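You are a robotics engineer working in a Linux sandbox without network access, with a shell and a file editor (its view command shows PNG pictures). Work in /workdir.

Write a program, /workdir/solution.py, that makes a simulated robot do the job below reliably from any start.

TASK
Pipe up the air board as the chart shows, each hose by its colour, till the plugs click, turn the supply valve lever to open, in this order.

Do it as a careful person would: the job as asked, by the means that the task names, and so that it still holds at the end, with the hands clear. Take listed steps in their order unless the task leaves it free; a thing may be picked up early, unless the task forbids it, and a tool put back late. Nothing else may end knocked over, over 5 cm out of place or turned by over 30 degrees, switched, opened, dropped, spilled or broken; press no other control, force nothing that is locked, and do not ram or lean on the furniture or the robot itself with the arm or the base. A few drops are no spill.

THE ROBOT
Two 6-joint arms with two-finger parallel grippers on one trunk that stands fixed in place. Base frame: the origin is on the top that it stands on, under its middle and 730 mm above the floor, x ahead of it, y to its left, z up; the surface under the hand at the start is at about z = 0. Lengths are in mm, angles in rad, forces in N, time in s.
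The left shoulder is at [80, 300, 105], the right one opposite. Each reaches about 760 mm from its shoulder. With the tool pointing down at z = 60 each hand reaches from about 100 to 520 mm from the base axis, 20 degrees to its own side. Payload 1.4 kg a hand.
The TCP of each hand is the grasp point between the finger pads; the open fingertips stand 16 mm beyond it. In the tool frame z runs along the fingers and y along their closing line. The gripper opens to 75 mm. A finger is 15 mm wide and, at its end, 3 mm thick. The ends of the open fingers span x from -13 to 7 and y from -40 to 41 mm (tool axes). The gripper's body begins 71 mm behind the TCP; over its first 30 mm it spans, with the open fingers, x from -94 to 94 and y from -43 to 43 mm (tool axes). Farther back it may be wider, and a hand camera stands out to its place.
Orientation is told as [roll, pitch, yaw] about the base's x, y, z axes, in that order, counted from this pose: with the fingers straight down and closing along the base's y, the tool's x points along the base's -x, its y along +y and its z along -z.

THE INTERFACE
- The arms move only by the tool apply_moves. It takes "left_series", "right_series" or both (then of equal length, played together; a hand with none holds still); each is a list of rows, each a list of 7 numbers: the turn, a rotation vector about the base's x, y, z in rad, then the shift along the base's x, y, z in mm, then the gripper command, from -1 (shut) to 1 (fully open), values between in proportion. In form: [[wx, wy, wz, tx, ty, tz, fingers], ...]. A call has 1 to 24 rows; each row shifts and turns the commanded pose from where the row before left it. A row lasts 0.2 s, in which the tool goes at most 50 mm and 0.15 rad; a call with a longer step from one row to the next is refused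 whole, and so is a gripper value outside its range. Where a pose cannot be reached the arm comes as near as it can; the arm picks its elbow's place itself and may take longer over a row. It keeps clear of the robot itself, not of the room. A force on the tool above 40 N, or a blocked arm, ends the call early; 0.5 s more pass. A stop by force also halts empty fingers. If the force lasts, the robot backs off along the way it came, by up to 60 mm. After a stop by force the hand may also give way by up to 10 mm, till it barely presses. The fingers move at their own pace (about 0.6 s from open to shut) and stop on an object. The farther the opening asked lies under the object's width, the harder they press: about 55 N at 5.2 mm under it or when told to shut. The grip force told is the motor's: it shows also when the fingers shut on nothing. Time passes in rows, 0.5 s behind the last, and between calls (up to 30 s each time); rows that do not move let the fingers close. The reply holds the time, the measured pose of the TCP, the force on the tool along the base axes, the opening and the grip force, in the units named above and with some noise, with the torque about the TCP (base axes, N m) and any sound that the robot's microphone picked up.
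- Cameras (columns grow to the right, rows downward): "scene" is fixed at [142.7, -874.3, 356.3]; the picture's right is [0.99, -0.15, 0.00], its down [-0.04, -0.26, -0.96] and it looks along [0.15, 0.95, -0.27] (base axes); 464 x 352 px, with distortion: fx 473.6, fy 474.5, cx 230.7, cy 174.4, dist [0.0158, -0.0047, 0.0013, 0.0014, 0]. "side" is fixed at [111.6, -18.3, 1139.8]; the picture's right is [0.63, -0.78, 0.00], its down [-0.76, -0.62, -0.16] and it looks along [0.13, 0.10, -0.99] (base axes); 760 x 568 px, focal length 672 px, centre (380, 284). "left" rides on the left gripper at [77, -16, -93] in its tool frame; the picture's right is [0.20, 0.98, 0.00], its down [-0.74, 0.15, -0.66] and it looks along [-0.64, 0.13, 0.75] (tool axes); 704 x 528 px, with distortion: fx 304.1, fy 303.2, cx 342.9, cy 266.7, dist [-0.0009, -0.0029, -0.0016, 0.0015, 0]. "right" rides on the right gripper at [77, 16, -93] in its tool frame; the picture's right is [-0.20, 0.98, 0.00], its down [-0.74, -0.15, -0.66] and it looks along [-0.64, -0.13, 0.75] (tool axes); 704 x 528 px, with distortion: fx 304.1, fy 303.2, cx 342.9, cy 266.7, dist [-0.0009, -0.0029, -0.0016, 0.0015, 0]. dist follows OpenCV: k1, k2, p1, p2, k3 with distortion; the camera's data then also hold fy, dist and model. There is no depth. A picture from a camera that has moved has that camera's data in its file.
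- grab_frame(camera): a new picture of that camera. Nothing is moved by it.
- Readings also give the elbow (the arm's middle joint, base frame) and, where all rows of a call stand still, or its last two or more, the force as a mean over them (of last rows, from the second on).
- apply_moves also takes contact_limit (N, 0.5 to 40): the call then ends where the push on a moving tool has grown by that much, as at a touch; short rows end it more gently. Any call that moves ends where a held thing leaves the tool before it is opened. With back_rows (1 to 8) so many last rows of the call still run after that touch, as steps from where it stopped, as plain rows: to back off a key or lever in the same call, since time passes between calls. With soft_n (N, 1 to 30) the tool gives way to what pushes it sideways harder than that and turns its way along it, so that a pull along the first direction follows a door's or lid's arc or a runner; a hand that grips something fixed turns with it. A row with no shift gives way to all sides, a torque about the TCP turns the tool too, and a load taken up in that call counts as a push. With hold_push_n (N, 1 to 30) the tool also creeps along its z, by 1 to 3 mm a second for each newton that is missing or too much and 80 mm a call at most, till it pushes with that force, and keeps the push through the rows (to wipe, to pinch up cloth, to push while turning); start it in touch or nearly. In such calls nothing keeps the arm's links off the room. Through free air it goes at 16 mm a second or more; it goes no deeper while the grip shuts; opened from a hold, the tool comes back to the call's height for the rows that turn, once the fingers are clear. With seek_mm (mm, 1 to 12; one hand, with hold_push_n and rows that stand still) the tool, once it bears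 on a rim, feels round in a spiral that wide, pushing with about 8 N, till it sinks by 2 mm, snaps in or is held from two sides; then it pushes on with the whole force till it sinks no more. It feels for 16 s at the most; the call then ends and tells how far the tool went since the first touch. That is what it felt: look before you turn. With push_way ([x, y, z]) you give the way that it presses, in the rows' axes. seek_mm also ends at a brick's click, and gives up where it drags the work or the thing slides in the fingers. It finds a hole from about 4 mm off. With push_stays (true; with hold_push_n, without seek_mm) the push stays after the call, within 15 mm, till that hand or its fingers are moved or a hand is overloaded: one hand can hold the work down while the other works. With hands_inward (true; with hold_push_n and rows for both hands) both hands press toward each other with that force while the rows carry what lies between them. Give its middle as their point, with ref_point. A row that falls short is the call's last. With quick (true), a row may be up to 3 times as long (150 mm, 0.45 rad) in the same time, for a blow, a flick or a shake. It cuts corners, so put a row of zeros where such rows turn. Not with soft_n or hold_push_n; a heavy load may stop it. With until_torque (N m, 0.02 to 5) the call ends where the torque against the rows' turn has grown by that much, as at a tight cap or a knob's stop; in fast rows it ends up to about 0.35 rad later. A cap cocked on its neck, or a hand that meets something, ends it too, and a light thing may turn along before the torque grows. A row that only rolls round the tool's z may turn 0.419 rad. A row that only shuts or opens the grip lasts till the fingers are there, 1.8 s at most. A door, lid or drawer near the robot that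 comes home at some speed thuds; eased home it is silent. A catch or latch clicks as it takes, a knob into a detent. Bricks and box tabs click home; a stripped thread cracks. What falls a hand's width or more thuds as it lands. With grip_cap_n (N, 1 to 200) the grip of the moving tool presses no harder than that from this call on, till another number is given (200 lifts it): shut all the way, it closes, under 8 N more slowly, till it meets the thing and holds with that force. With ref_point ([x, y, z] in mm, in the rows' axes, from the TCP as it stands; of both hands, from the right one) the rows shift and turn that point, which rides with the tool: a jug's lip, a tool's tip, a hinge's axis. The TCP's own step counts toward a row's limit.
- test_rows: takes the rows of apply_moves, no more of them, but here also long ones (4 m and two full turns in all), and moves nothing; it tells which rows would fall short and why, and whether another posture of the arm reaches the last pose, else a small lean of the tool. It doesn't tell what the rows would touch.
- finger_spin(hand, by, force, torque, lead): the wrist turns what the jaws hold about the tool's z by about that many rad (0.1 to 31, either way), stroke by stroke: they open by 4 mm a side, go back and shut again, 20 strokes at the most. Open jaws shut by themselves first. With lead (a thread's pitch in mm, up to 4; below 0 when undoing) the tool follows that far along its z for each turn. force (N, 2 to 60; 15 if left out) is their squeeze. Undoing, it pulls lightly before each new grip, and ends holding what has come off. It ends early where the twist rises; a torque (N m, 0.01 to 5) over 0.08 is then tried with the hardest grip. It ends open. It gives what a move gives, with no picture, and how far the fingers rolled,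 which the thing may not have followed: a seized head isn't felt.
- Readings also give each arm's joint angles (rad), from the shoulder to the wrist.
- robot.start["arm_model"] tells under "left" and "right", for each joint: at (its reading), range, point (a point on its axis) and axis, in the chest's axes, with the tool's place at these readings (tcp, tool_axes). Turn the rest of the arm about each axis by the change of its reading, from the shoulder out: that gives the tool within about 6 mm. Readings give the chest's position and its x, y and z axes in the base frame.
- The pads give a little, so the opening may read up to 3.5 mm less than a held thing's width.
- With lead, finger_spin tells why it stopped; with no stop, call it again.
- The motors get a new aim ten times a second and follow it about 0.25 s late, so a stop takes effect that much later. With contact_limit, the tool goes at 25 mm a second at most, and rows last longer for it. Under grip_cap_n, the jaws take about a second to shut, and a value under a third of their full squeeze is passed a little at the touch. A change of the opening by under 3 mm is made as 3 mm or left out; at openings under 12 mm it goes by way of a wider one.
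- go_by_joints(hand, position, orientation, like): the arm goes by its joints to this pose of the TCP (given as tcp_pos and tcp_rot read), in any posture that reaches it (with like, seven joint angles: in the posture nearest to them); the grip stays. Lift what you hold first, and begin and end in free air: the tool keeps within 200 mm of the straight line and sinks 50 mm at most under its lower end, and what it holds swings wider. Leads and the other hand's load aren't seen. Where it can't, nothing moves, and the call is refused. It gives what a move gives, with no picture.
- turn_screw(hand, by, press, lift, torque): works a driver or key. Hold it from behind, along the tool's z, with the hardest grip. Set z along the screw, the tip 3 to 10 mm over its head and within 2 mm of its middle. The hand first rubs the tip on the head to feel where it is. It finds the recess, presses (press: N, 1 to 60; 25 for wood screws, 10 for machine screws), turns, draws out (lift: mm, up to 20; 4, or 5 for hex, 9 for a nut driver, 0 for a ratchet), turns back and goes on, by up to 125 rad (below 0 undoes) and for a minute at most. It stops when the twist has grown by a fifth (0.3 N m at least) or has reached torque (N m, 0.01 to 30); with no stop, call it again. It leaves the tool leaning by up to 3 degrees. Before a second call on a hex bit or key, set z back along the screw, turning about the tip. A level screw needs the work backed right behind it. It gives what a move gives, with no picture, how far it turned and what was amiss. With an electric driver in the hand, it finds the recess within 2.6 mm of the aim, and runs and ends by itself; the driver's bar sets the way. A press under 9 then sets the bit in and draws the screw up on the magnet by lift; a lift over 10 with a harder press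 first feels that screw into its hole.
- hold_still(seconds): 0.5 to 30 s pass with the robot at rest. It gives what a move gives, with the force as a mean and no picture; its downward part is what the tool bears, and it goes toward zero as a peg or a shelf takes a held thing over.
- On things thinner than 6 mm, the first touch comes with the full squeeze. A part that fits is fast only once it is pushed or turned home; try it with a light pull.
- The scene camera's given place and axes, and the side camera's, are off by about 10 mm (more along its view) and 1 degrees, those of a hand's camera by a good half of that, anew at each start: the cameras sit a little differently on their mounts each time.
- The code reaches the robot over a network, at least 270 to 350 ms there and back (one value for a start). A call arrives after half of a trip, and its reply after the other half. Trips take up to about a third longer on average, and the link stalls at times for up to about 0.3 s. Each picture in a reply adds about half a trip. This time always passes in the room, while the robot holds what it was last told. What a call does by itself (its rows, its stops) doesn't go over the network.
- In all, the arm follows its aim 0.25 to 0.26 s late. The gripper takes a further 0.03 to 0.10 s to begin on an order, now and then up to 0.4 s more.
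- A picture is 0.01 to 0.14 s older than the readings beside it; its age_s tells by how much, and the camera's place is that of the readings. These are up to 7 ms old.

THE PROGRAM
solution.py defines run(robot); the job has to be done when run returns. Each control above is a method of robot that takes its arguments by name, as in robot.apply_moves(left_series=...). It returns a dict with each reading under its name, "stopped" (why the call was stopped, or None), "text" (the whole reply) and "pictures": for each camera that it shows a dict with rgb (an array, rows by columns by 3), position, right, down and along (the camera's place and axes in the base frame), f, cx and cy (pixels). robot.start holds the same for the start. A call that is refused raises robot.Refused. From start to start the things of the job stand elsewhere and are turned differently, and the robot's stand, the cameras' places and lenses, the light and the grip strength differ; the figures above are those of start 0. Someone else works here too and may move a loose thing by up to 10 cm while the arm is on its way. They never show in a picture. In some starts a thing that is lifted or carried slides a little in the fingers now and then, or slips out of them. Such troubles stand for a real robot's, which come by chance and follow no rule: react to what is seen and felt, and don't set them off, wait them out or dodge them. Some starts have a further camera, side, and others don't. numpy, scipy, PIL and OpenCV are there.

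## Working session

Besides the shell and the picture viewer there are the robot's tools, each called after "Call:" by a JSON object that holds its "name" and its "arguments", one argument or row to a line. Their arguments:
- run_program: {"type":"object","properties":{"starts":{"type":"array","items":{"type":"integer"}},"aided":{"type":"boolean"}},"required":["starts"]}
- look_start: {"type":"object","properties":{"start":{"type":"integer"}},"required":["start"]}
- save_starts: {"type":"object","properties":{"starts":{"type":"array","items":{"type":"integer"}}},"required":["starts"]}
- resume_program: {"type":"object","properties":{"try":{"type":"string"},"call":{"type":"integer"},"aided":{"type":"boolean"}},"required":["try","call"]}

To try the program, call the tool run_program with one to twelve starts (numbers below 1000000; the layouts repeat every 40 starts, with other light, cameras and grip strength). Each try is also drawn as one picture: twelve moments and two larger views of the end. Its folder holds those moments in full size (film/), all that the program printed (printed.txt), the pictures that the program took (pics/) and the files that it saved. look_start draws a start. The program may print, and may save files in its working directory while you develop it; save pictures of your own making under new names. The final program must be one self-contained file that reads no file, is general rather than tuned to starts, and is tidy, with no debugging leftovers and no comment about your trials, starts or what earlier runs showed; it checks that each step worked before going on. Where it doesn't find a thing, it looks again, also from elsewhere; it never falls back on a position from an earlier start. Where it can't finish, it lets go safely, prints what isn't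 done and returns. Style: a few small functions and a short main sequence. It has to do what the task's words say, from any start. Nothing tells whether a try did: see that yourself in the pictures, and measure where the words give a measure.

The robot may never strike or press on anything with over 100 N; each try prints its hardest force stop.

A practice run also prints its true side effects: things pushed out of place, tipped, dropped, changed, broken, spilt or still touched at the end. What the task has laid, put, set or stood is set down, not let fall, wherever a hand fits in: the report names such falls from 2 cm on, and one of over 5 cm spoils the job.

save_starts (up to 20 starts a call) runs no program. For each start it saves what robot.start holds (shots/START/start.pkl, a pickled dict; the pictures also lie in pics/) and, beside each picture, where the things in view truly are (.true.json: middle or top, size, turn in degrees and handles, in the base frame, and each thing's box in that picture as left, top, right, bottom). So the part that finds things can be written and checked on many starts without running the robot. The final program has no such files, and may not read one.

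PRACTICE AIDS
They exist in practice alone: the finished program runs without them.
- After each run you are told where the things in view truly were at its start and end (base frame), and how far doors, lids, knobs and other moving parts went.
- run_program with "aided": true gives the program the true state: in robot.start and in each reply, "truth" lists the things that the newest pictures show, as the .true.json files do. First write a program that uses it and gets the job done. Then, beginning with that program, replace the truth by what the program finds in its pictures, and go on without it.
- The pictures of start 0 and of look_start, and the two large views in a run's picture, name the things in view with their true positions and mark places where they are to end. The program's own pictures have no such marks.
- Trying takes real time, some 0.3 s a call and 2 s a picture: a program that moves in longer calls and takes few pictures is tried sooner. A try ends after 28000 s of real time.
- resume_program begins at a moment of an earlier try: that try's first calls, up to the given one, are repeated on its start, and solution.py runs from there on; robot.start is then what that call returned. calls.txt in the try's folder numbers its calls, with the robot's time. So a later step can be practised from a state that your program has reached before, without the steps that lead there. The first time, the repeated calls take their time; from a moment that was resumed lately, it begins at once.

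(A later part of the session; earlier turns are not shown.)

```bash
cd /workdir && wc -l src.py && sed -n 1,420p src.py
```

```text
1192 src.py
"""Pipes up the air board by its chart, then opens the supply valve.

Positions are in the board's frame (mm): x = 0 at the port faces, y = 0 at the supply block's middle, z = 0 on the
table. The arms' readings are only roughly true, so every hand picture is matched to the board's outline to place the hand.
"""
from collections import Counter, namedtuple
from copy import copy
from itertools import islice, permutations, product

import cv2
import numpy as np
from scipy.spatial.transform import Rotation
import dev  #dbg

X, Y, Z = np.eye(3)
CHART = dict(green=("B", "DOWN"), blue=("S", "P"), red=("A", "UP"), white=("N", "OUT"), yellow=("IN", "T"))
PORTS = {name: np.array([0.0, y, 45.0]) for name, y in
         dict(N=250, OUT=170, IN=120, S=25, T=-25, P=-120, A=-170, B=-220, UP=-305, DOWN=-425).items()}
# White labels on the blocks: middle y, half width, front x, back x, height.
LABELS = ([(PORTS[name][1], 12.05, 15.35, 39.45, 64.3) for name in "NSTPAB"]
          + [(PORTS[name][1], 22.05, 15.35, 39.45, 64.3) for name in ("OUT", "IN")]
          + [(PORTS[name][1], 22.1, 10.75, 39.2, 64.5) for name in ("UP", "DOWN")]
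          + [(y, half, 45.75, 61.1, 64.3) for y, half in ((250, 28.1), (145, 49.1), (0, 31.6), (-170, 52.5))])
BLOCKS = ((250, 31.8), (145, 52.7), (0, 59.6), (-170, 77.9), (-305, 24.7), (-425, 24.7))
LEVER_PIVOT, LEVER_HANDLE = np.array([88.0, 0.0, 0.0]), np.array(list(product((-7, 7), (-80, -27), (76.5, 88.5))))
# A plug, measured along its axis from the middle of its sleeve.
SLEEVE_R, SLEEVE_HALF, STEM_R, STEM_END, NUT_END, GRIP_AT, HOME_DEPTH = 6.5, 11.5, 3.0, 27.5, -19.5, -6.0, 15.0
HOSE_LENGTH = 330.0
GRIPS = {GRIP_AT: 0.0, -15.5: 1.0, -50.0: 2.0, -80.0: 2.5}  # by the sleeve, the nut or the hose, each with how unwelcome it is
# Drawing a loose hose up by one plug till it hangs clear: the height, the hand's pitch and the least x at each stage.
HOIST = ((200, -0.75, -170), (300, -1.1, -130), (380, -1.4, -110), (430, -1.5, -100))
HUES = dict(red=(-25, 12, 0.42), brass=(30, 46, 0.5), yellow=(43, 75, 0.45), green=(90, 170, 0.3), blue=(200, 245, 0.42))
# For each colour: how the sleeve differs from what is round it, and from the brass nut.
TINTS = dict(red=((2, -1, -1), (2, -1, 0)), green=((-1, 2, -1), (-1, 2, 1)), blue=((-2, -1, 3), (-1, 0, 2)),
             yellow=((1, 1, -2), (1, 1, 0)), white=((1, 1, 1), (1, 1, 2)))
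# Cross-sections of a finger, from its tip up: z, back x, front x, inner y, outer y.
FINGER = ((0, -2, 2, 0, 2.8), (-20, -23, 2.2, 0.6, 6), (-44, -45, 3.3, 2.6, 15), (-75, -70, 2.5, 3.5, 28))
TIP, NARROW = np.array([0.0, 0.0, 16.0]), 28.0
LOOKOUTS = (((230, 130), (230, 350)), ((310, 130), (310, 370)), ((270, 20), (270, 240), (270, 470)))
JOINT_STIFFNESS = np.array([80e3, 80e3, 80e3, 10e3, 10e3, 10e3])
BACKLASH = np.array([0.004, 0.011, 0.006, 0.0065, 0.008, 0.009])
DRIFT = np.diag([0.02, 0.02, 0.02, 0.03, 0.03, 0.03, 3.0, 3.0, 2.0]) ** 2
BRIGHT, BLUISH, ANY = np.ones(3) / 3 ** 0.5, np.array([-1, 0, 1]) / 2 ** 0.5, np.zeros(3)

LYING, FREE = (5, 5, 1.5, 0.1, 0.07, 0.2), (12, 12, 12, 0.3, 0.3, 0.3)

Plug = namedtuple("Plug", "colour centre way score")
Step = namedtuple("Step", "plug arm hold spot port")
Edges = namedtuple("Edges", "point along inward signal weight ridge")


class GiveUp(Exception):
    pass


def unit(v):
    return v / (np.linalg.norm(v, axis=-1, keepdims=True) + 1e-9)


def turn(vector):
    return Rotation.from_rotvec(vector).as_matrix()


def turn_of(matrix):
    return Rotation.from_matrix(matrix).as_rotvec()


def tool_axes(roll=0.0, pitch=0.0, yaw=0.0):
    return Rotation.from_euler("xyz", [roll, pitch, yaw]).as_matrix() @ np.diag([-1.0, 1.0, -1.0])


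def heading(way):
    return np.arctan2(way[1], way[0])


def level(yaw):
    return np.stack([np.cos(yaw), np.sin(yaw), np.zeros_like(yaw)], -1)


def frame(way, side=None):
    """Axes along a plug: ahead, to its left and up."""
    side = unit(np.cross(Z, way)) if side is None else side
    return np.array([way, side, np.cross(way, side)]).T


def sample(image, uv):
    uv = np.clip(uv, -50, 5000).astype(np.float32)
    return cv2.remap(image, uv[..., 0], uv[..., 1], cv2.INTER_LINEAR)


# ---- Pictures ----

class View:
    """An undistorted picture with its camera's pose; `clear` marks the pixels that the hand doesn't hide."""

    def __init__(self, picture):
        self.focal = np.array([picture["f"], picture.get("fy", picture["f"])])
        self.centre = np.array([picture["cx"], picture["cy"]])
        lens = np.array([[self.focal[0], 0, self.centre[0]], [0, self.focal[1], self.centre[1]], [0, 0, 1]])
        self.rgb = cv2.undistort(picture["rgb"], lens, np.array(picture.get("dist", np.zeros(5)), float))
        self.image = cv2.GaussianBlur(self.rgb.astype(np.float32), (0, 0), 0.7)
        self.clear = np.zeros(self.rgb.shape[:2], np.uint8)
        self.clear[6:-6, 6:-6] = 1
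        self.axes = Rotation.from_matrix(np.array([picture[k] for k in ("right", "down", "along")]).T).as_matrix()
        self.place = np.array(picture["position"], float)
        self.masks, self.placed = {}, False

    def project(self, points):
        local = (points - self.place) @ self.axes
        return local[..., :2] / np.maximum(local[..., 2:], 1.0) * self.focal + self.centre

    def ray(self, uv):
        flat = (np.asarray(uv) - self.centre) / self.focal
        return unit(np.concatenate([flat, np.ones_like(flat[..., :1])], -1) @ self.axes.T)

    def read(self, mask, points):
        u, v = np.moveaxis(self.project(points).round().astype(int), -1, 0)
        u, v = np.clip(u, 0, mask.shape[1] - 1), np.clip(v, 0, mask.shape[0] - 1)
        return mask[v, u] * self.clear[v, u] * ((points - self.place) @ self.axes[:, 2] > 25)

    def sees(self, points):
        return self.read(self.clear, points) > 0

    def outline(self, corners):
        hull = cv2.convexHull(self.project(corners).round().astype(np.int32))
        return cv2.fillConvexPoly(np.zeros_like(self.clear), hull, 1)

    def sort_colours(self, white):
        hue, saturation, value = cv2.split(cv2.cvtColor((self.image / white).astype(np.float32), cv2.COLOR_RGB2HSV))
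        hue = (hue + 60) % 360 - 60
        masks = {name: (hue > low) & (hue < high) & (saturation > least) & (value > 0.15) for name, (low, high, least) in HUES.items()}
        masks["white"] = (saturation < 0.13) & (value > 0.6)
        masks["any"] = np.any(list(masks.values()), axis=0)
        masks["pale"] = (saturation < 0.16) & (value > 0.33)
        self.masks = {name: mask.astype(np.uint8) for name, mask in masks.items()}

    def normals(self, edges):
        """For each edge point: its inward normal in the picture, and the pixels it moves along that per mm."""
        local = (edges.point - self.place) @ self.axes
        depth = np.maximum(local[:, 2], 1.0)[:, None, None]
        slope = np.concatenate([np.tile(np.eye(2), (len(local), 1, 1)), -local[:, :2, None] / depth], 2)
        slope = (slope / depth * self.focal[:, None]) @ self.axes.T
        normal = unit(np.einsum("nij,nj->ni", slope, edges.along)[:, ::-1] * [-1, 1])
        pull = np.einsum("ni,nij->nj", normal, slope)
        sign = np.sign((pull * edges.inward).sum(1))[:, None]
        return normal * sign, pull * sign

    def find_edges(self, edges, reach):
        """How far from each edge point the picture's nearest strong edge lies, within `reach` pixels."""
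        normal, pull = self.normals(edges)
        steps = np.arange(-reach - 2, reach + 2.1, 0.5)
        profile = sample(self.image, self.project(edges.point)[:, None] + steps[None, :, None] * normal[:, None])
        rise = profile[:, 4:-2] - profile[:, 2:-4]
        strength = np.where(edges.signal.any(1)[:, None], np.einsum("nkc,nc->nk", rise, edges.signal), np.linalg.norm(rise, axis=2))
        bump = (2 * profile[:, 3:-3] - profile[:, :-6] - profile[:, 6:]).mean(2)
        strength = np.where(edges.ridge[:, None] > 0, bump, strength)
        before, at, after = strength[:, :-2], strength[:, 1:-1], strength[:, 2:]
        steps = steps[4:-4]
        score = np.where((at >= before) & (at > after) & (at > 2.0), np.minimum(at, 25) * np.exp(-(steps / reach) ** 2), 0)
        pick = np.arange(len(score)), score.argmax(1)
        shift = steps[pick[1]] + 0.25 * (before[pick] - after[pick]) / np.minimum(before[pick] - 2 * at[pick] + after[pick], -1e-6)
        seen = self.sees(edges.point)
        return shift, pull, edges.weight * (seen & (score.max(1) > 0)), edges.weight * seen


def as_edges(items):
    return Edges(*(np.array(column, float) for column in zip(*items)))


def robust_step(slope, shift, weight, reach, stiffness, offset):
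    step = np.zeros(slope.shape[1])
    for _ in range(6):
        w = weight / (1 + ((shift - slope @ step) / (reach / 4)) ** 2) ** 2 / (reach / 2) ** 2
        step = np.linalg.solve(slope.T @ (slope * w[:, None]) + stiffness, slope.T @ (w * shift) - stiffness @ offset)
    return step


def find_fingertips(views, axes, place):
    """Rays to the two open fingertips in the tool frame, for a camera roughly at `axes`, `place` from their middle."""
    image = np.max([v.image.max(2) / np.median(v.image.max(2)) for v in views], axis=0)
    focal, centre, rays = views[0].focal, views[0].centre, []
    for side in (1, -1):
        local = (np.array([[2, side * 39, 0], [2, side * 43, -26]]) - place) @ axes
        tip, root = local[:, :2] / local[:, 2:] * focal + centre
        out = unit(tip - root)
        across = out[::-1] * [-1, 1]
        a, b = np.mgrid[-45:40:0.25, -45:45:0.25]
        patch = sample(image, tip + a[..., None] * out + b[..., None] * across)
        dark = patch < (np.percentile(patch[:20], 8) + np.median(patch[-60:])) / 2
        _, label = cv2.connectedComponents(cv2.morphologyEx(dark.astype(np.uint8), cv2.MORPH_OPEN, np.ones((9, 9))))
        finger = label == np.bincount(label[0], label[0] > 0).argmax()
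        cap = finger & (a > a[finger].max() - 4)
        uv = tip + a[cap].mean() * out + b[cap].mean() * across
        rays.append(unit(axes @ np.r_[(uv - centre) / focal, 1]))
    return rays


# ---- The board in a picture ----

def colour_of(port):
    return next(colour for colour, ports in CHART.items() if port in ports)


def board_edges(plugged, eye):
    """Points on the edges of the board and of the plugs seated in it, each with the change of colour to expect across it."""
    items = []

    def line(a, b, inward, signal, count, weight=1.0, ridge=False):
        a, b = np.array(a, float), np.array(b, float)
        items.extend((a + (b - a) * (i + 1) / (count + 1), unit(b - a), inward, signal, weight, ridge) for i in range(count))

    for name, (radius, signal), angle in product(PORTS, ((7.05, BLUISH), (3.13, -BRIGHT)), np.arange(12) * np.pi / 6):
        out = np.cos(angle) * Y + np.sin(angle) * Z
        if name not in plugged:
            items.append((PORTS[name] + radius * out, np.cross(X, out), -out, signal, 0.7, False))
    for name, side in product(filter(plugged.get, plugged), (1, -1)):
        out, tint = side * unit(np.cross(X, eye - PORTS[name])), unit(np.array(TINTS[colour_of(name)][0]))
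        line(PORTS[name] + SLEEVE_R * out - 23 * X, PORTS[name] + SLEEVE_R * out - X, -out, tint, 8, 0.55)
    for y, half, front, back, z in LABELS:
        for x, side in ((front, 1), (back, -1)):
            line((x, y - half, z), (x, y + half, z), side * X, BRIGHT, int(half / 2.5))
            line((front, y - side * half, z), (back, y - side * half, z), side * Y, BRIGHT, 4)
    for (y, half), side in product(BLOCKS, (1, -1)):
        line((13.4, y - side * half, 8), (13.4, y - side * half, 60), side * Y, ANY, 6, 0.3)
    line((11.5, -480, 6.8), (11.5, 295, 6.8), X, BRIGHT, 80, 0.3, True)
    return as_edges(items)


def rough_align(view, edges, reach, rolls, dollies):
    """Turns the view's camera to where the edges best meet the picture's; returns how well they do."""
    image = cv2.GaussianBlur(view.image, (0, 0), 1.5)
    rise_u, rise_v = (cv2.Sobel(image, -1, *order) / 8 * view.clear[..., None] for order in ((1, 0), (0, 1)))
    shifts = np.mgrid[-reach:reach + 1:2, -reach:reach + 1:2].reshape(2, -1).T
    axes, place, best = view.axes, view.place, (0.0, view.axes, view.place)
    for roll, dolly in product(rolls, dollies):
        view.axes, view.place = axes @ turn(roll * Z), place + dolly * axes[:, 2]
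        use = view.sees(edges.point) & (edges.weight > 0.5)
        if use.sum() < 10:
            continue
        uv, normal = view.project(edges.point[use]), view.normals(edges)[0][use]
        spots = uv[:, None] + shifts[None]
        rise = sample(rise_u, spots) * normal[:, 0, None, None] + sample(rise_v, spots) * normal[:, 1, None, None]
        score = np.clip(np.einsum("nkc,nc->nk", rise, edges.signal[use]), -6, 6).sum(0)
        if score.max() > best[0]:
            swing = np.cross(view.ray(uv.mean(0) + shifts[score.argmax()]), view.ray(uv.mean(0)))
            best = score.max(), turn(swing) @ view.axes, view.place
    _, view.axes, view.place = best
    return best[0]


def fit_camera(view, edges, search):
    """A copy of the view with its camera fitted to the edges, sought within so many pixels; `met` is the weight of those it meets."""
    view, axes, place, wide = copy(view), view.axes, view.place, search > 20
    if wide:
        rough_align(view, edges, search, np.radians(np.arange(-6, 7, 2)), (-12, 0, 12))
    elif search:
        rough_align(view, edges, search, np.radians((-1.5, 0, 1.5)), (-5, 0, 5))
    stiffness = np.diag(np.repeat((0.06, 12) if wide else (0.025, 4), 3) ** -2.0)
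    for reach in (8, 8, 6, 4, 3, 2, 2) if wide else (6, 4, 3, 2, 2):
        shift, pull, found, seen = view.find_edges(edges, reach)
        slope = np.c_[np.cross(pull, edges.point - view.place), -pull]
        step = robust_step(slope, shift, found, reach, stiffness, np.r_[turn_of(view.axes @ axes.T), view.place - place])
        view.axes, view.place = turn(step[:3]) @ view.axes, view.place + step[3:]
    met = found[np.abs(shift - slope @ step) < 0.8].sum()
    view.met, view.share = met * (met > (45 if wide else 25)), met / max(seen.sum(), 1)
    return view


def place_camera(view, plugged, searches, share=0.6):
    """Moves the view's camera to its true pose; returns the weight of the edges met, or 0 and leaves it be."""
    edges = board_edges(plugged, view.place)
    grazing = np.clip((unit(view.place - edges.point)[:, 2] - 0.1) / 0.12, 0, 1)
    edges = edges._replace(weight=edges.weight * np.where(edges.point[:, 2] > 63, grazing, 1))
    best = fit_camera(view, edges, searches[0])
    for search, afresh in product(searches[1:], (True, False)):
        if best.share < 0.85 or not best.met:
            fit = fit_camera(view if afresh else best, edges, search)
            best = fit if fit.met * fit.share > 1.1 * best.met * best.share else best
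    view.score = best.met, best.met / max(best.share, 0.01)  #dbg
    if not best.met or best.share < share:
        return 0
    view.axes, view.place = best.axes, best.place
    return best.met


def label_white(view):
    edges = board_edges({}, view.place)
    use = view.sees(edges.point) & (edges.weight == 1)
    return np.percentile(sample(view.image, view.project(edges.point + 1.8 * edges.inward)[use][None])[0], 70, axis=0)


def lever_angle(view):
    """How far the red handle has swung toward the robot (rad), or None if it isn't seen."""
    angles = np.radians(np.arange(-6.0, 97))
    shapes = [view.outline(LEVER_PIVOT + LEVER_HANDLE @ turn(angle * Z)) * view.clear for angle in angles]
    red = np.array([cv2.countNonZero(shape * view.masks["red"]) for shape in shapes])
    area = np.array([cv2.countNonZero(shape) for shape in shapes])
    best = np.argmax(2 * red - area)
    return angles[best] if red[best] > max(0.7 * area[best], 80) else None


# ---- Plugs in a picture ----

def plug_edges(plug, eye):
    """Points on the plug's outline as seen from `eye`, each with the change of colour to expect across it."""
    centre, way, (tint, paint), items = plug.centre, plug.way, unit(np.array(TINTS[plug.colour], float)), []
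    up = eye - centre - way * ((eye - centre) @ way)
    distance, up = max(np.linalg.norm(up), 2 * SLEEVE_R), unit(up)
    side = np.cross(way, up)

    def slant(s):
        return (centre + s * way - eye) @ way / distance

    def flank(radius, places, signal, weight):
        for sign in (1, -1):
            out = sign * side * np.sqrt(1 - (radius / distance) ** 2) + up * radius / distance
            items.extend((centre + s * way + radius * out, way, -out, signal, weight, False) for s in places)

    def rim(radius, s, angles, inward, signal, weight):
        for angle in angles:
            out = np.cos(angle) * up + np.sin(angle) * side
            items.append((centre + s * way + radius * out, np.cross(way, out), inward, signal, weight, False))

    hidden = (SLEEVE_R - STEM_R) * max(slant(SLEEVE_HALF), 0)
    flank(SLEEVE_R, np.linspace(-9.5, 9.5, 8), ANY, 1.0)
    flank(STEM_R, np.linspace(min(SLEEVE_HALF + hidden + 1.5, 23), 25, 4), ANY, 0.5)
    flank(3.0, np.linspace(-30, -24, 3), ANY, 0.3)
    for sign in (1, -1):
        away = sign * slant(sign * SLEEVE_HALF) > -0.1
        rim(SLEEVE_R - 0.2, sign * SLEEVE_HALF, np.linspace(-0.8, 0.8, 9) if away else (1.7, 1.9, -1.7, -1.9), -sign * way, tint, 1.0)
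    if slant(-SLEEVE_HALF) > 0.1:
        rim(5.0, -SLEEVE_HALF, np.linspace(-0.7, 0.7, 7), way, paint, 1.0)
    return as_edges([item for item in items if item[0][0] < 0 or item[0][2] < 20])


def fit_plug(views, plug, axes, spread):
    """Fits the plug's outline; `spread` is how far it may shift (mm) and turn (rad) along `axes`. Scores the edges met."""
    axes = np.kron(np.eye(2), axes)
    stiffness, offset = axes @ np.diag(np.array(spread) ** -2.0) @ axes.T, np.zeros(6)
    for reach in (5, 4, 3, 2, 2):
        outlines = [plug_edges(plug, view.place) for view in views]
        shift, pull, found, seen = map(np.concatenate, zip(*(view.find_edges(edges, reach) for view, edges in zip(views, outlines))))
        slope = np.c_[pull, np.cross(np.concatenate([edges.point for edges in outlines]) - plug.centre, pull)]
        step = robust_step(slope, shift, found, reach, stiffness, offset)
        plug, offset = plug._replace(centre=plug.centre + step[:3], way=turn(step[3:]) @ plug.way), offset + step
    return plug._replace(score=found[np.abs(shift - slope @ step) < 1.0].sum() / max(seen.sum(), 10))


def colour_score(view, colour, centres, ways):
    """How much each pose looks like a plug: a filled sleeve, bare around it, then nut and hose. 1.6 at best."""
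    along = ((view.place - centres) * ways).sum(-1, keepdims=True)
    up = view.place - centres - along * ways
    ahead = centres + (SLEEVE_HALF + 3 + SLEEVE_R * np.abs(along) / np.linalg.norm(up, axis=-1, keepdims=True)) * ways
    up = unit(up)
    side = np.cross(ways, up)

    def share(name, bases, lengths, widths):
        return np.mean([view.read(view.masks[name], bases + s * ways + t * side) for s, t in product(lengths, widths)], axis=0)

    return (share(colour, centres, (-9, -4.5, 0, 4.5, 9), (-4.5, 0, 4.5)) + 0.3 * share(colour, centres, (-25, -30, -35), (0,))
            + 0.3 * share("brass", centres + 3.5 * up, (-17.5, -15), (-1.5, 1.5)) - 0.5 * share(colour, centres, (-8, 0, 8), (-10, 10))
            - 0.4 * share(colour, ahead, (0,), (-4.5, 0, 4.5)) - 0.2 * share(colour, centres, (-26,), (-7, 7)))


def find_plugs(view, colour):
    """The loose plugs of this colour in front of the board, best first. They may lie on the table or hang in the air."""
    mask = cv2.morphologyEx(view.masks[colour], cv2.MORPH_CLOSE, np.ones((5, 5))) * view.clear
    thickness = cv2.distanceTransform(mask, cv2.DIST_L2, 3)
    v, u = np.nonzero((thickness > 1.5) & (thickness >= cv2.dilate(thickness, np.ones((3, 3))) - 0.6))
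    rays, poses, plugs = view.ray(np.c_[u, v].astype(float)), [], []
    for height, tilt in ((SLEEVE_R, 0), (25, 0), (45, 0), (20, -0.6), (45, -0.6)):
        distance = (height - view.place[2]) / np.minimum(rays[:, 2], -1e-3)
        spots, radius = view.place + rays * distance[:, None], thickness[v, u] * distance / view.focal[0]
        spots = spots[(spots[:, 0] < 5 - height / 2) & (np.abs(spots[:, 1] + 100) < 480) & (distance < 480) & (radius > 3.8) & (radius < 11)]
        spots = spots[np.unique((spots / 2).round(), axis=0, return_index=True)[1]]
        ways = level(np.arange(36) * np.pi / 18) * np.cos(tilt) + Z * np.sin(tilt)
        end_on = np.abs(unit(spots - view.place) @ ways.T) > (0.85 if tilt else 1.0)
        scores = colour_score(view, colour, spots[:, None], ways[None]) - 0.1 * (height > SLEEVE_R) - end_on
        poses += [(row.max(), spot, ways[row.argmax()]) for row, spot in zip(scores, spots) if row.max() > 1.0]
    poses.sort(key=lambda pose: -pose[0])
    while poses:
        (score, spot, way), ray = poses[0], unit(poses[0][1] - view.place)
        lying = fit_plug([view], Plug(colour, spot + ray * (SLEEVE_R - spot[2]) / ray[2], unit(way * [1, 1, 0]), 0), np.eye(3), LYING)
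        plug = lying if lying.score > 0.85 else fit_plug([view], Plug(colour, spot, way, 0), np.eye(3), FREE)
        plug = plug if plug.score > lying.score + 0.12 and plug.centre[2] > 10 else lying
        whole = view.sees(plug.centre + np.outer((-28, 0, 20), plug.way)).all()
        seated = plug.centre[0] > -25 and plug.centre[2] > 30
        if plug.centre[0] < 8 and not seated and (plug is lying or abs(plug.way @ ray) < 0.8):
            plugs.append(plug._replace(score=score * plug.score * (1.0 if whole else 0.7)))
        body = view.outline(plug.centre + np.array(list(product((-18, 18), (-6, 6), (-6, 6)))) @ frame(plug.way).T)
        poses = [pose for pose in poses[1:] if not view.read(body, pose[1][None])[0]]
    return sorted((plug for plug in plugs if plug.score > 0.5), key=lambda plug: -plug.score)


def plug_in_port(view, port):
    """The plug of the right colour that sticks in this port, or None."""
    colour = colour_of(port)
    guesses = (Plug(colour, PORTS[port] + (depth - STEM_END) * X, X, 0) for depth in (15, 11, 7, 3))
    plug = max((fit_plug([view], guess, np.eye(3), (3, 0.7, 0.5, 0.1, 0.03, 0.06)) for guess in guesses), key=lambda plug: plug.score)
    sleeve = plug.centre + np.array(list(product((-8, -4, 0, 4), (-3, 0, 3), (3,))))
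    return plug if plug.score > 0.6 and view.read(view.masks[colour.replace("white", "pale")], sleeve).mean() > 0.5 else None


def stem_end(plug):
    return plug.centre + STEM_END * plug.way


# ---- The arms ----

class Chain:
    """An arm's joints, from the robot's model of it."""

    def __init__(self, model, chest):
        self.used = [i for i, (low, high) in enumerate(model["range"]) if high > low]
        self.at, self.range, points, hinges = (np.array(model[key])[self.used] for key in ("at", "range", "point", "axis"))
        self.points, self.hinges, self.tcp = points + chest, unit(hinges), np.array(model["tcp"]) + chest
        self.axes = Rotation.from_matrix(np.array(model["tool_axes"]).T).as_matrix()

    def pose(self, angles):
        """The TCP, the tool's axes, and how they turn and shift with each joint."""
```

```bash
cd /workdir && sed -n 420,820p src.py
```

```text
        """The TCP, the tool's axes, and how they turn and shift with each joint."""
        swing, shift, points, hinges = np.eye(3), np.zeros(3), [], []
        for point, hinge, own in zip(self.points, self.hinges, turn(self.hinges * (angles - self.at)[:, None])):
            points.append(swing @ point + shift)
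            hinges.append(swing @ hinge)
            swing, shift = swing @ own, shift + swing @ (point - own @ point)
        tcp = swing @ self.tcp + shift
        return tcp, swing @ self.axes, np.c_[hinges, np.cross(hinges, tcp - points)].T

    def solve(self, tcp, axes, angles):
        """The joint angles, found from `angles`, that come nearest to this pose, and whether they reach it."""
        scale = np.repeat([200.0, 1.0], 3)
        for _ in range(20):
            at, own, slope = self.pose(angles)
            error, slope = np.r_[turn_of(axes @ own.T), tcp - at] * scale, slope * scale[:, None]
            if np.abs(error).max() < 0.05:
                return angles, True
            step = np.linalg.solve(slope.T @ slope + 30 * np.eye(6), slope.T @ error)
            angles = angles + step * min(1, 0.5 / np.abs(step).max())
        return angles, False

    def after(self, angles, steps):
        tcp, axes, _ = self.pose(angles)
        for step in steps:
            tcp, axes = tcp + step[3:], turn(step[:3]) @ axes
        return self.solve(tcp, axes, angles)[0]


class Arm:
    """One arm with its camera. `tip` (between the fingertips) and `axes` are its best known pose in the board's frame."""

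    def __init__(self, robot, name, plugged):
        self.robot, self.name, self.plugged, self.side = robot, name, plugged, 1 if name == "left" else -1
        self.chain = Chain(robot.start["arm_model"][name], np.array(robot.start["chest position"]))
        self.reply, self.opening, self.white, self.clicked, self.placed = robot.start, 75.0, np.full(3, 220.0), False, False
        self.held = None  # the held plug, in the tool's axes from the tip
        self.offsets = np.zeros(9)  # what the six joints' readings are off by, then the board's place
        self.lead = np.zeros(6)  # how far each joint's aim runs ahead of it, held back by friction
        self.update()
        view = View(robot.start["pictures"][name])
        self.camera_axes, self.camera_place = self.axes.T @ view.axes, self.axes.T @ (view.place - self.tip)

    def read(self, what):
        return np.array(self.reply[f"{self.name}_{what}"])

    def update(self):
        self.angles = self.read("joint angles")[self.chain.used]
        self.slope = np.c_[self.chain.pose(self.angles)[2], np.r_[np.zeros((3, 3)), -np.eye(3)]]
        self.error = self.slope @ self.offsets
        self.axes = turn(self.error[:3]) @ tool_axes(*self.read("tcp_rot"))
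        self.tip = self.read("tcp_pos") + self.error[3:] + self.axes @ TIP

    def rows(self, steps):
        return {self.name + "_series": [[*map(float, step), 2 * self.opening / 75 - 1] for step in steps]}

    def send(self, steps, quick=False):
        counts = [int(max(np.linalg.norm(step[:3]) / 0.148, np.linalg.norm(step[3:]) / 49) / (3 if quick else 1)) + 1 for step in steps]
        steps = [step / count for step, count in zip(steps, counts) for _ in range(count)]
        for first in range(0, len(steps), 24):
            aimed = self.chain.after(self.angles, steps[first:first + 24])
            self.reply = self.robot.apply_moves(**self.rows(steps[first:first + 24]), quick=quick)
            self.clicked |= any(sound in str(self.reply.get("heard")) for sound in ("snap", "click"))
            before = self.angles
            self.update()
            lead = np.where(np.abs(self.angles - before) > 0.06, self.angles - before, self.lead + aimed - self.angles)
            self.lead = np.clip(lead, -BACKLASH, BACKLASH)
            dev.sent(self, steps)  #dbg
            if self.reply["stopped"]:
                self.lead = np.zeros(6)
                break

    def steps(self, poses):
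        poses = [(self.tip, self.axes), *poses]
        return [np.r_[turn_of(b @ a.T), q - p - (b - a) @ TIP] for (p, a), (q, b) in zip(poses, poses[1:])]

    def move(self, tip, axes=None, pace=40.0):
        """Goes straight to the pose, taking up each joint's backlash on the way."""
        step = self.steps([(tip, self.axes if axes is None else axes)])[0]
        goal = self.chain.after(self.angles, [step])
        lead = np.where(np.abs(goal - self.angles) > 0.0015, np.sign(goal - self.angles) * BACKLASH, self.lead)
        extra = self.chain.pose(goal)[2] @ lead - self.slope[:, :6] @ self.lead
        count = int(max(np.linalg.norm(step[3:]) / pace, np.linalg.norm(step[:3]) / 0.12)) + 1
        self.send([step / count + extra] + [step / count] * (count - 1) + [np.zeros(6)])
        dev.say('       aim miss', self.tip - tip)  #dbg

    def travel(self, tip, axes):
        """Goes up clear of the hoses, then across."""
        if self.tip[2] < 70:
            self.move(np.r_[self.tip[:2], 95.0], pace=25)
        self.move(tip, axes)

    def suits(self, tip, axes):
        """Whether the joints reach the pose with some room to spare; fine work low down needs a well bent elbow."""
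        angles, found = self.chain.solve(tip - axes @ TIP + self.offsets[6:], axes, self.chain.at)
        free = np.all((angles > self.chain.range[:, 0] + 0.1) & (angles < self.chain.range[:, 1] - 0.1))
        return found and free and angles[2] > (0.95 if tip[2] < 50 else 0.55)

    def reaches(self, poses):
        try:
            return all(self.suits(*pose) for pose in poses) and "every row is in reach" in self.robot.test_rows(**self.rows(self.steps(poses)))
        except self.robot.Refused:
            return False

    def set_opening(self, opening):
        self.opening = opening
        self.send([np.zeros(6)] * 2)

    def press(self, way, force):
        """Pushes along `way` with this force and eases off. The joints are soft, so each is aimed ahead by what it will give."""
        rise = np.linspace(0, min(force, 12), 5)
        give = self.slope[3:, :6].T @ way / JOINT_STIFFNESS
        poses = [self.chain.pose(self.angles + give * push) for push in (*rise, *[force] * (3 if force > 12 else 1), *rise[::-1], 0)]
        self.send([np.r_[turn_of(b[1] @ a[1].T), b[0] - a[0]] for a, b in zip(poses, poses[1:])], quick=force > 12)

    def shoot(self):
        answer = self.robot.grab_frame(camera=self.name)
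        view = View(answer["pictures"][self.name])
        dev.log(self, view, answer)  #dbg
        return self.mount(view)

    def mount(self, view):
        """Gives the view the pose that the camera is thought to have, and masks the hand in it."""
        view.axes, view.place = self.axes @ self.camera_axes, self.tip + self.axes @ self.camera_place
        half = self.read("width") / 2 + (0.8 if self.read("finger_force") > 10 else 0)
        parts = [[(x, y, z) for x, z in ((-40, -72), (4, -72), (14, -92)) for y in (-58, 58)]]
        for side in (1, -1):
            rings = [[(x, side * (half + y), z) for x, y in ((back, inner), (front, inner), (front, outer), (back / 2, outer))]
                     for z, back, front, inner, outer in FINGER]
            parts += [a + b for a, b in zip(rings, rings[1:])]
        for part in parts:
            view.clear[view.outline(self.tip + np.array(part) @ self.axes.T) > 0] = 0
        return view

    def look(self, rough=False):
        """Takes a picture and, where it shows the board, corrects the arm's pose by it. After a long way the pose is only rough."""
        view = self.shoot()
        self.placed = view.placed = bool(place_camera(view, self.plugged, (0, 14, 46) if rough else (0, 14)))
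        if view.placed:
            axes = view.axes @ self.camera_axes.T
            miss = self.steps([(view.place - axes @ self.camera_place, axes)])[0]
            self.offsets += DRIFT @ self.slope.T @ np.linalg.solve(self.slope @ DRIFT @ self.slope.T, miss)
            self.update()
            view.miss = miss  #dbg
        view.sort_colours(self.white)
        dev.looked(self, view)  #dbg
        return view

    def go_to_lookout(self, x=230.0, y=350.0):
        """Goes to a place on the arm's own side, given in the base frame; by default where it is out of the other arm's way."""
        self.travel(np.array([x, self.side * y, 135.0]) - self.offsets[6:], tool_axes(pitch=-0.12))

    def calibrate(self, views):
        a, b = find_fingertips(views, self.camera_axes, self.camera_place)
        far = np.linalg.lstsq(np.c_[a, -b], 78.0 * Y, rcond=None)[0]
        self.camera_place = np.array([2.0, 0, -0.5]) - (a * far[0] + b * far[1]) / 2


def search_board(view, guesses):
    """Tries these places for the board; returns the one that fits the view best, or None."""
    axes, place, edges = view.axes, view.place, board_edges({}, view.place)

    def aim(origin):
        view.axes, view.place = axes, place - origin
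        return view

    guesses.sort(key=lambda origin: -rough_align(aim(origin), Edges(*(part[::3] for part in edges)), 46, (-0.07, 0, 0.07), (0,)))
    met, origin = max(((place_camera(aim(guess), {}, (46, 14), 0.76), place - view.place) for guess in guesses[:4]), key=lambda fit: fit[0])
    aim(origin)
    return origin if met > 100 else None


def find_board(arm, known=None):
    """Finds the fingertips and the board in the arm's camera, and the colour that white has in it."""
    views = [View(arm.robot.start["pictures"][arm.name])]
    arm.go_to_lookout(260, 330)
    views.append(arm.shoot())
    for lookout, distances in (((310, 130), (430,)), ((330, 60), (430, 400, 460)), ((300, 220), (430, 400, 460, 370, 490))):
        arm.go_to_lookout(*lookout)
        views.append(arm.shoot())
        arm.calibrate(views)
        view = views[-1]
        view.clear[6:-6, 6:-6] = 1
        for x in distances:
            places = range(-70, 340, 40) if known is None else known[1] + np.array([0, -20, 20])
            origin = search_board(arm.mount(view), [np.array([x, y, 0.0]) for y in places])
            if origin is not None:
                arm.offsets[6:8], arm.white = origin[:2], label_white(view)
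                arm.update()
                if arm.look(rough=True).placed:
                    dev.note('board', arm.name, arm.offsets[6:], np.degrees(arm.offsets[:6]), arm.camera_place, arm.white)  #dbg
                    arm.opening = NARROW
                    arm.go_to_lookout()
                    return origin
                arm.offsets[:] = 0
                arm.update()
    raise GiveUp("the air board wasn't found")


# ---- Handling a plug ----

def hold_for(plug, pitch, at=GRIP_AT, backward=False):
    """How the plug is to lie in the hand: gripped this far along it, with the fingers pitched so."""
    axes = tool_axes(pitch=pitch, yaw=np.pi * backward)
    return plug._replace(centre=np.array([-at, 0, SLEEVE_R - 0.3]) @ axes, way=X @ axes)


def hand_pose(plug, hold, above=0.0):
    """The hand's pose that has the plug in this hold, or this far above that."""
    axes = frame(plug.way) @ frame(hold.way, -np.sign(hold.way[0]) * Y).T
    return plug.centre - axes @ hold.centre + above * Z, axes


def before_port(plug, mouth, gap):
    return plug._replace(centre=mouth - (STEM_END + gap) * X, way=X)


def holds(arm):
    return 2.5 < arm.read("width") < 14.5


def let_go(arm):
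    arm.set_opening(NARROW - 6)
    arm.held = None
    arm.move(np.r_[arm.tip[:2] - 8 * unit(arm.axes[:2, 2]), max(arm.tip[2] + 45, 85)], pace=20)
    arm.opening = NARROW


def find_again(view, plug):
    near = [other for other in find_plugs(view, plug.colour) if np.linalg.norm(other.centre - plug.centre) < 45]
    dev.plugs(view, near, 'near')  #dbg
    return min(near, key=lambda other: np.linalg.norm(other.centre - plug.centre) - 20 * other.way @ plug.way - 20 * other.score, default=None)


def locate(arm, plug, hold):
    """Looks at the plug from beside and from above, and returns its pose and the views, or None if it is gone."""
    tip, axes = hand_pose(plug, hold, 65)
    aside = [tip + 50 * side * axes[:, 1] for side in np.array([1, -1]) * np.sign(axes[:, 1] @ (arm.tip - tip))]
    arm.travel(next((place for place in aside if arm.reaches([(place, axes), (tip, axes)])), tip), axes)
    views = [arm.look(rough=True)]
    seen = find_again(views[0], plug)
    arm.move(*hand_pose(seen or plug, hold, 42 if seen else 60), pace=20)
    views.append(arm.look(rough=not arm.placed))
    if not seen or views[1].placed > views[0].placed:
        views = views[1:]
    plug = find_again(views[0], seen or plug) if len(views) == 1 else seen
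    if plug is None:
        return None, views
    ray = unit(plug.centre - views[0].place)
    fits = [fit_plug(views, plug._replace(centre=plug.centre + step * ray), np.eye(3), FREE) for step in (0, -7, 7, -15, 15, -24)]
    return max(fits, key=lambda fit: fit.score), views


def refit(views, plug):
    """Fits the plug anew; if it is down on the table, that tells its height better than the pictures do."""
    if plug.centre[2] < 9 and abs(plug.way[2]) < 0.2:
        plug = fit_plug(views, plug._replace(centre=np.r_[plug.centre[:2], SLEEVE_R + 10 * abs(plug.way[2])]), np.eye(3), (5, 5, 0.3, 0.1, 0.1, 0.2))
    else:
        plug = fit_plug(views, plug, np.eye(3), (5, 5, 3, 0.1, 0.1, 0.2))
    dev.plugs(views[-1], [plug], 'over')  #dbg
    return plug


def finger_lanes(view, plug, hold):
    """How far left and right of the plug the fingers come down between whatever lies beside it."""
    lanes, widths = [], np.arange(9.0, 26)
    for side in (1, -1):
        spots = np.array([[(s - hold.centre @ hold.way, side * t, 0) for s in range(-6, 10, 2)] for t in widths])
        taken = view.read(view.masks["any"], plug.centre + spots @ frame(plug.way).T).sum(1) > 1
        lanes.append(np.clip((widths[np.argmax(taken)] + 3) / 2, 7.5, 13.0) if taken.any() else 13.0)
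    return lanes


def close_in(arm, plug, hold):
    """Brings the open fingers just over the plug, steering by the camera. Returns the plug's pose and the hand's offset from it."""
    plug, views = locate(arm, plug, hold)
    dev.plugs(views[-1], [plug] if plug else [], 'two')  #dbg
    if plug is None or plug.score < 0.4:
        return None, None
    plug = refit(views, plug)
    left, right = finger_lanes(views[-1], plug, hold)
    arm.opening, shift = left + right, (left - right) / 2 * frame(plug.way)[:, 1]
    dev.say('  lanes', left, right)  #dbg
    for _ in range(3):
        tip, axes = hand_pose(plug, hold, 17)
        arm.move(tip + shift, axes, pace=15)
        view = arm.look()
        plug = refit([views[0], view] if view.placed == views[0].placed else [view], plug)
        if np.linalg.norm((hand_pose(plug, hold)[0] + shift - arm.tip)[:2]) < 2.0:
            break
    return (plug, shift) if plug.score > 0.4 else (None, None)


def grasp(arm, plug):
    arm.set_opening(0.0)
    arm.held = plug._replace(centre=(plug.centre - arm.tip) @ arm.axes * [1, 0, 1], way=unit(plug.way @ arm.axes * [1, 0, 1]))
    dev.say('  held', arm.held.centre, 100 * arm.held.way, 'width', float(arm.read("width")))  #dbg
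    return holds(arm)


def pick(arm, plug, hold):
    """Takes the plug, or the hose behind it, in about this hold and lifts it a little."""
    if hold.centre @ hold.way > -NUT_END:
        arm.travel(*hand_pose(plug, hold, 65))
        arm.look(rough=True)
        arm.move(*hand_pose(plug, hold, 17), pace=15)
        shift = 0
    else:
        plug, shift = close_in(arm, plug, hold)
    if plug is not None:
        tip, axes = hand_pose(plug, hold)
        arm.move(tip + shift, axes, pace=6)
        dev.say('  down', arm.tip - tip - shift)  #dbg
        if arm.tip[2] - tip[2] < 4.5 and grasp(arm, plug):
            arm.move(arm.tip + 30 * Z, pace=10)
    return holds(arm)


def see_held(arm, rough=False):
    """Takes a picture, follows any slide of the plug in the fingers, and returns the plug's pose."""
    view, axes = arm.look(rough), arm.axes @ frame(arm.held.way, Y)
    guess = arm.held._replace(centre=arm.tip + arm.axes @ arm.held.centre, way=arm.axes @ arm.held.way)
    plug = fit_plug([view], guess, axes, (1, 0.5, 0.1, 0.1, 0.1 if rough else 0.015, 0.02))
    if plug.score < 0.8:
        slid = (fit_plug([view], guess._replace(centre=guess.centre + s * guess.way), axes, (4, 0.7, 0.2, 0.1, 0.15, 0.05)) for s in (0, -4, 4, -9, 9))
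        plug = max([plug, *(fit._replace(score=fit.score - 0.12) for fit in slid)], key=lambda fit: fit.score)
    arm.held = plug._replace(centre=(plug.centre - arm.tip) @ arm.axes * [1, 0, 1], way=unit(plug.way @ arm.axes * [1, 0, 1]))
    dev.plugs(view, [plug], 'held')  #dbg
    dev.say('      in hand', arm.held.centre, 100 * arm.held.way, 'stem', stem_end(plug))  #dbg
    return plug


def hoists(arm, hold):
    """Whether the hose is to be carried hanging: it must be loose, and held with its plug pointing away from the wrist."""
    return hold.way[0] < 0 and not any(port in arm.plugged for port in CHART[hold.colour])


def rise(plug, hold, hoist):
    """The hand's poses on the way up from this pose of the plug: clear of the other hoses, or till the whole hose hangs."""
    x, y, z = plug.centre
    first = hand_pose(plug._replace(centre=np.array([min(x, -55), y, max(90, z + 20)]), way=unit(plug.way * [1, 1, 0])), hold)
    return [first] + [(np.array([max(min(x, -55), least), y, height]), tool_axes(pitch=pitch)) for height, pitch, least in HOIST if hoist]


def route(step):
    """The hand's poses from over the plug to over its spot and, if it is bound for a port, on to that."""
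    plug, arm, hold, spot, port = step
    poses = rise(plug, hold, hoists(arm, hold)) + rise(spot, hold, hoists(arm, hold))[::-1]
    return poses + [hand_pose(before_port(plug, PORTS[port], 35), hold, 35)] if port else poses


def carry(arm, step):
    plug = arm.held._replace(centre=arm.tip + arm.axes @ arm.held.centre - 30 * Z, way=arm.axes @ arm.held.way)
    for pose in route(step._replace(plug=plug, hold=arm.held)):
        if holds(arm):
            arm.move(*pose, pace=18)
    return holds(arm)


def set_down(arm, spot):
    for above, pace in ((14, 15), (0, 5)):
        if holds(arm):
            arm.move(*hand_pose(spot, arm.held, above), pace=pace)
            if above:
                arm.look(rough=True)
    let_go(arm)


def line_up(arm, mouth):
    """Brings the stem's end just before the mouth, in line with it."""
    for step in range(10):
        if not holds(arm):
            break
        plug = see_held(arm, rough=step == 0 or not arm.placed)
        gap, off = mouth[0] - stem_end(plug)[0], np.linalg.norm((mouth - stem_end(plug))[1:])
        if gap < -5 and off < 7:
            return True
        if not arm.placed:
            arm.move(*hand_pose(before_port(plug, mouth, 35), arm.held, 25), pace=15)
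        elif gap < 5 and off < 0.9 + step / 8 and np.linalg.norm(plug.way - X) < 0.04 + step / 300:
            return True
        else:
            arm.move(*hand_pose(before_port(plug, mouth, np.clip(min(gap / 2.5, 3 * off), 2.5, 12)), arm.held), pace=15)
    return False


def depth_in(arm, port):
    """How deep the held plug's stem is in the port's bore; 0 if it isn't in it."""
    end = stem_end(see_held(arm)) - PORTS[port] if holds(arm) else np.zeros(3)
    return end[0] if np.linalg.norm(end[1:]) < 7 else 0.0


def feed(arm, port):
    """Feeds the stem into the port's bore with a light push."""
    for nudge in (0 * Z, 0 * Z, 1.8 * Z, -1.8 * Z, 1.5 * Y, -1.5 * Y):
        if not line_up(arm, PORTS[port] + nudge):
            return False
        arm.clicked = False
        arm.move(arm.tip + 8 * X, pace=3)
        arm.press(X, 10)
        arm.plugged[port] = False
        if depth_in(arm, port) > 5:
```

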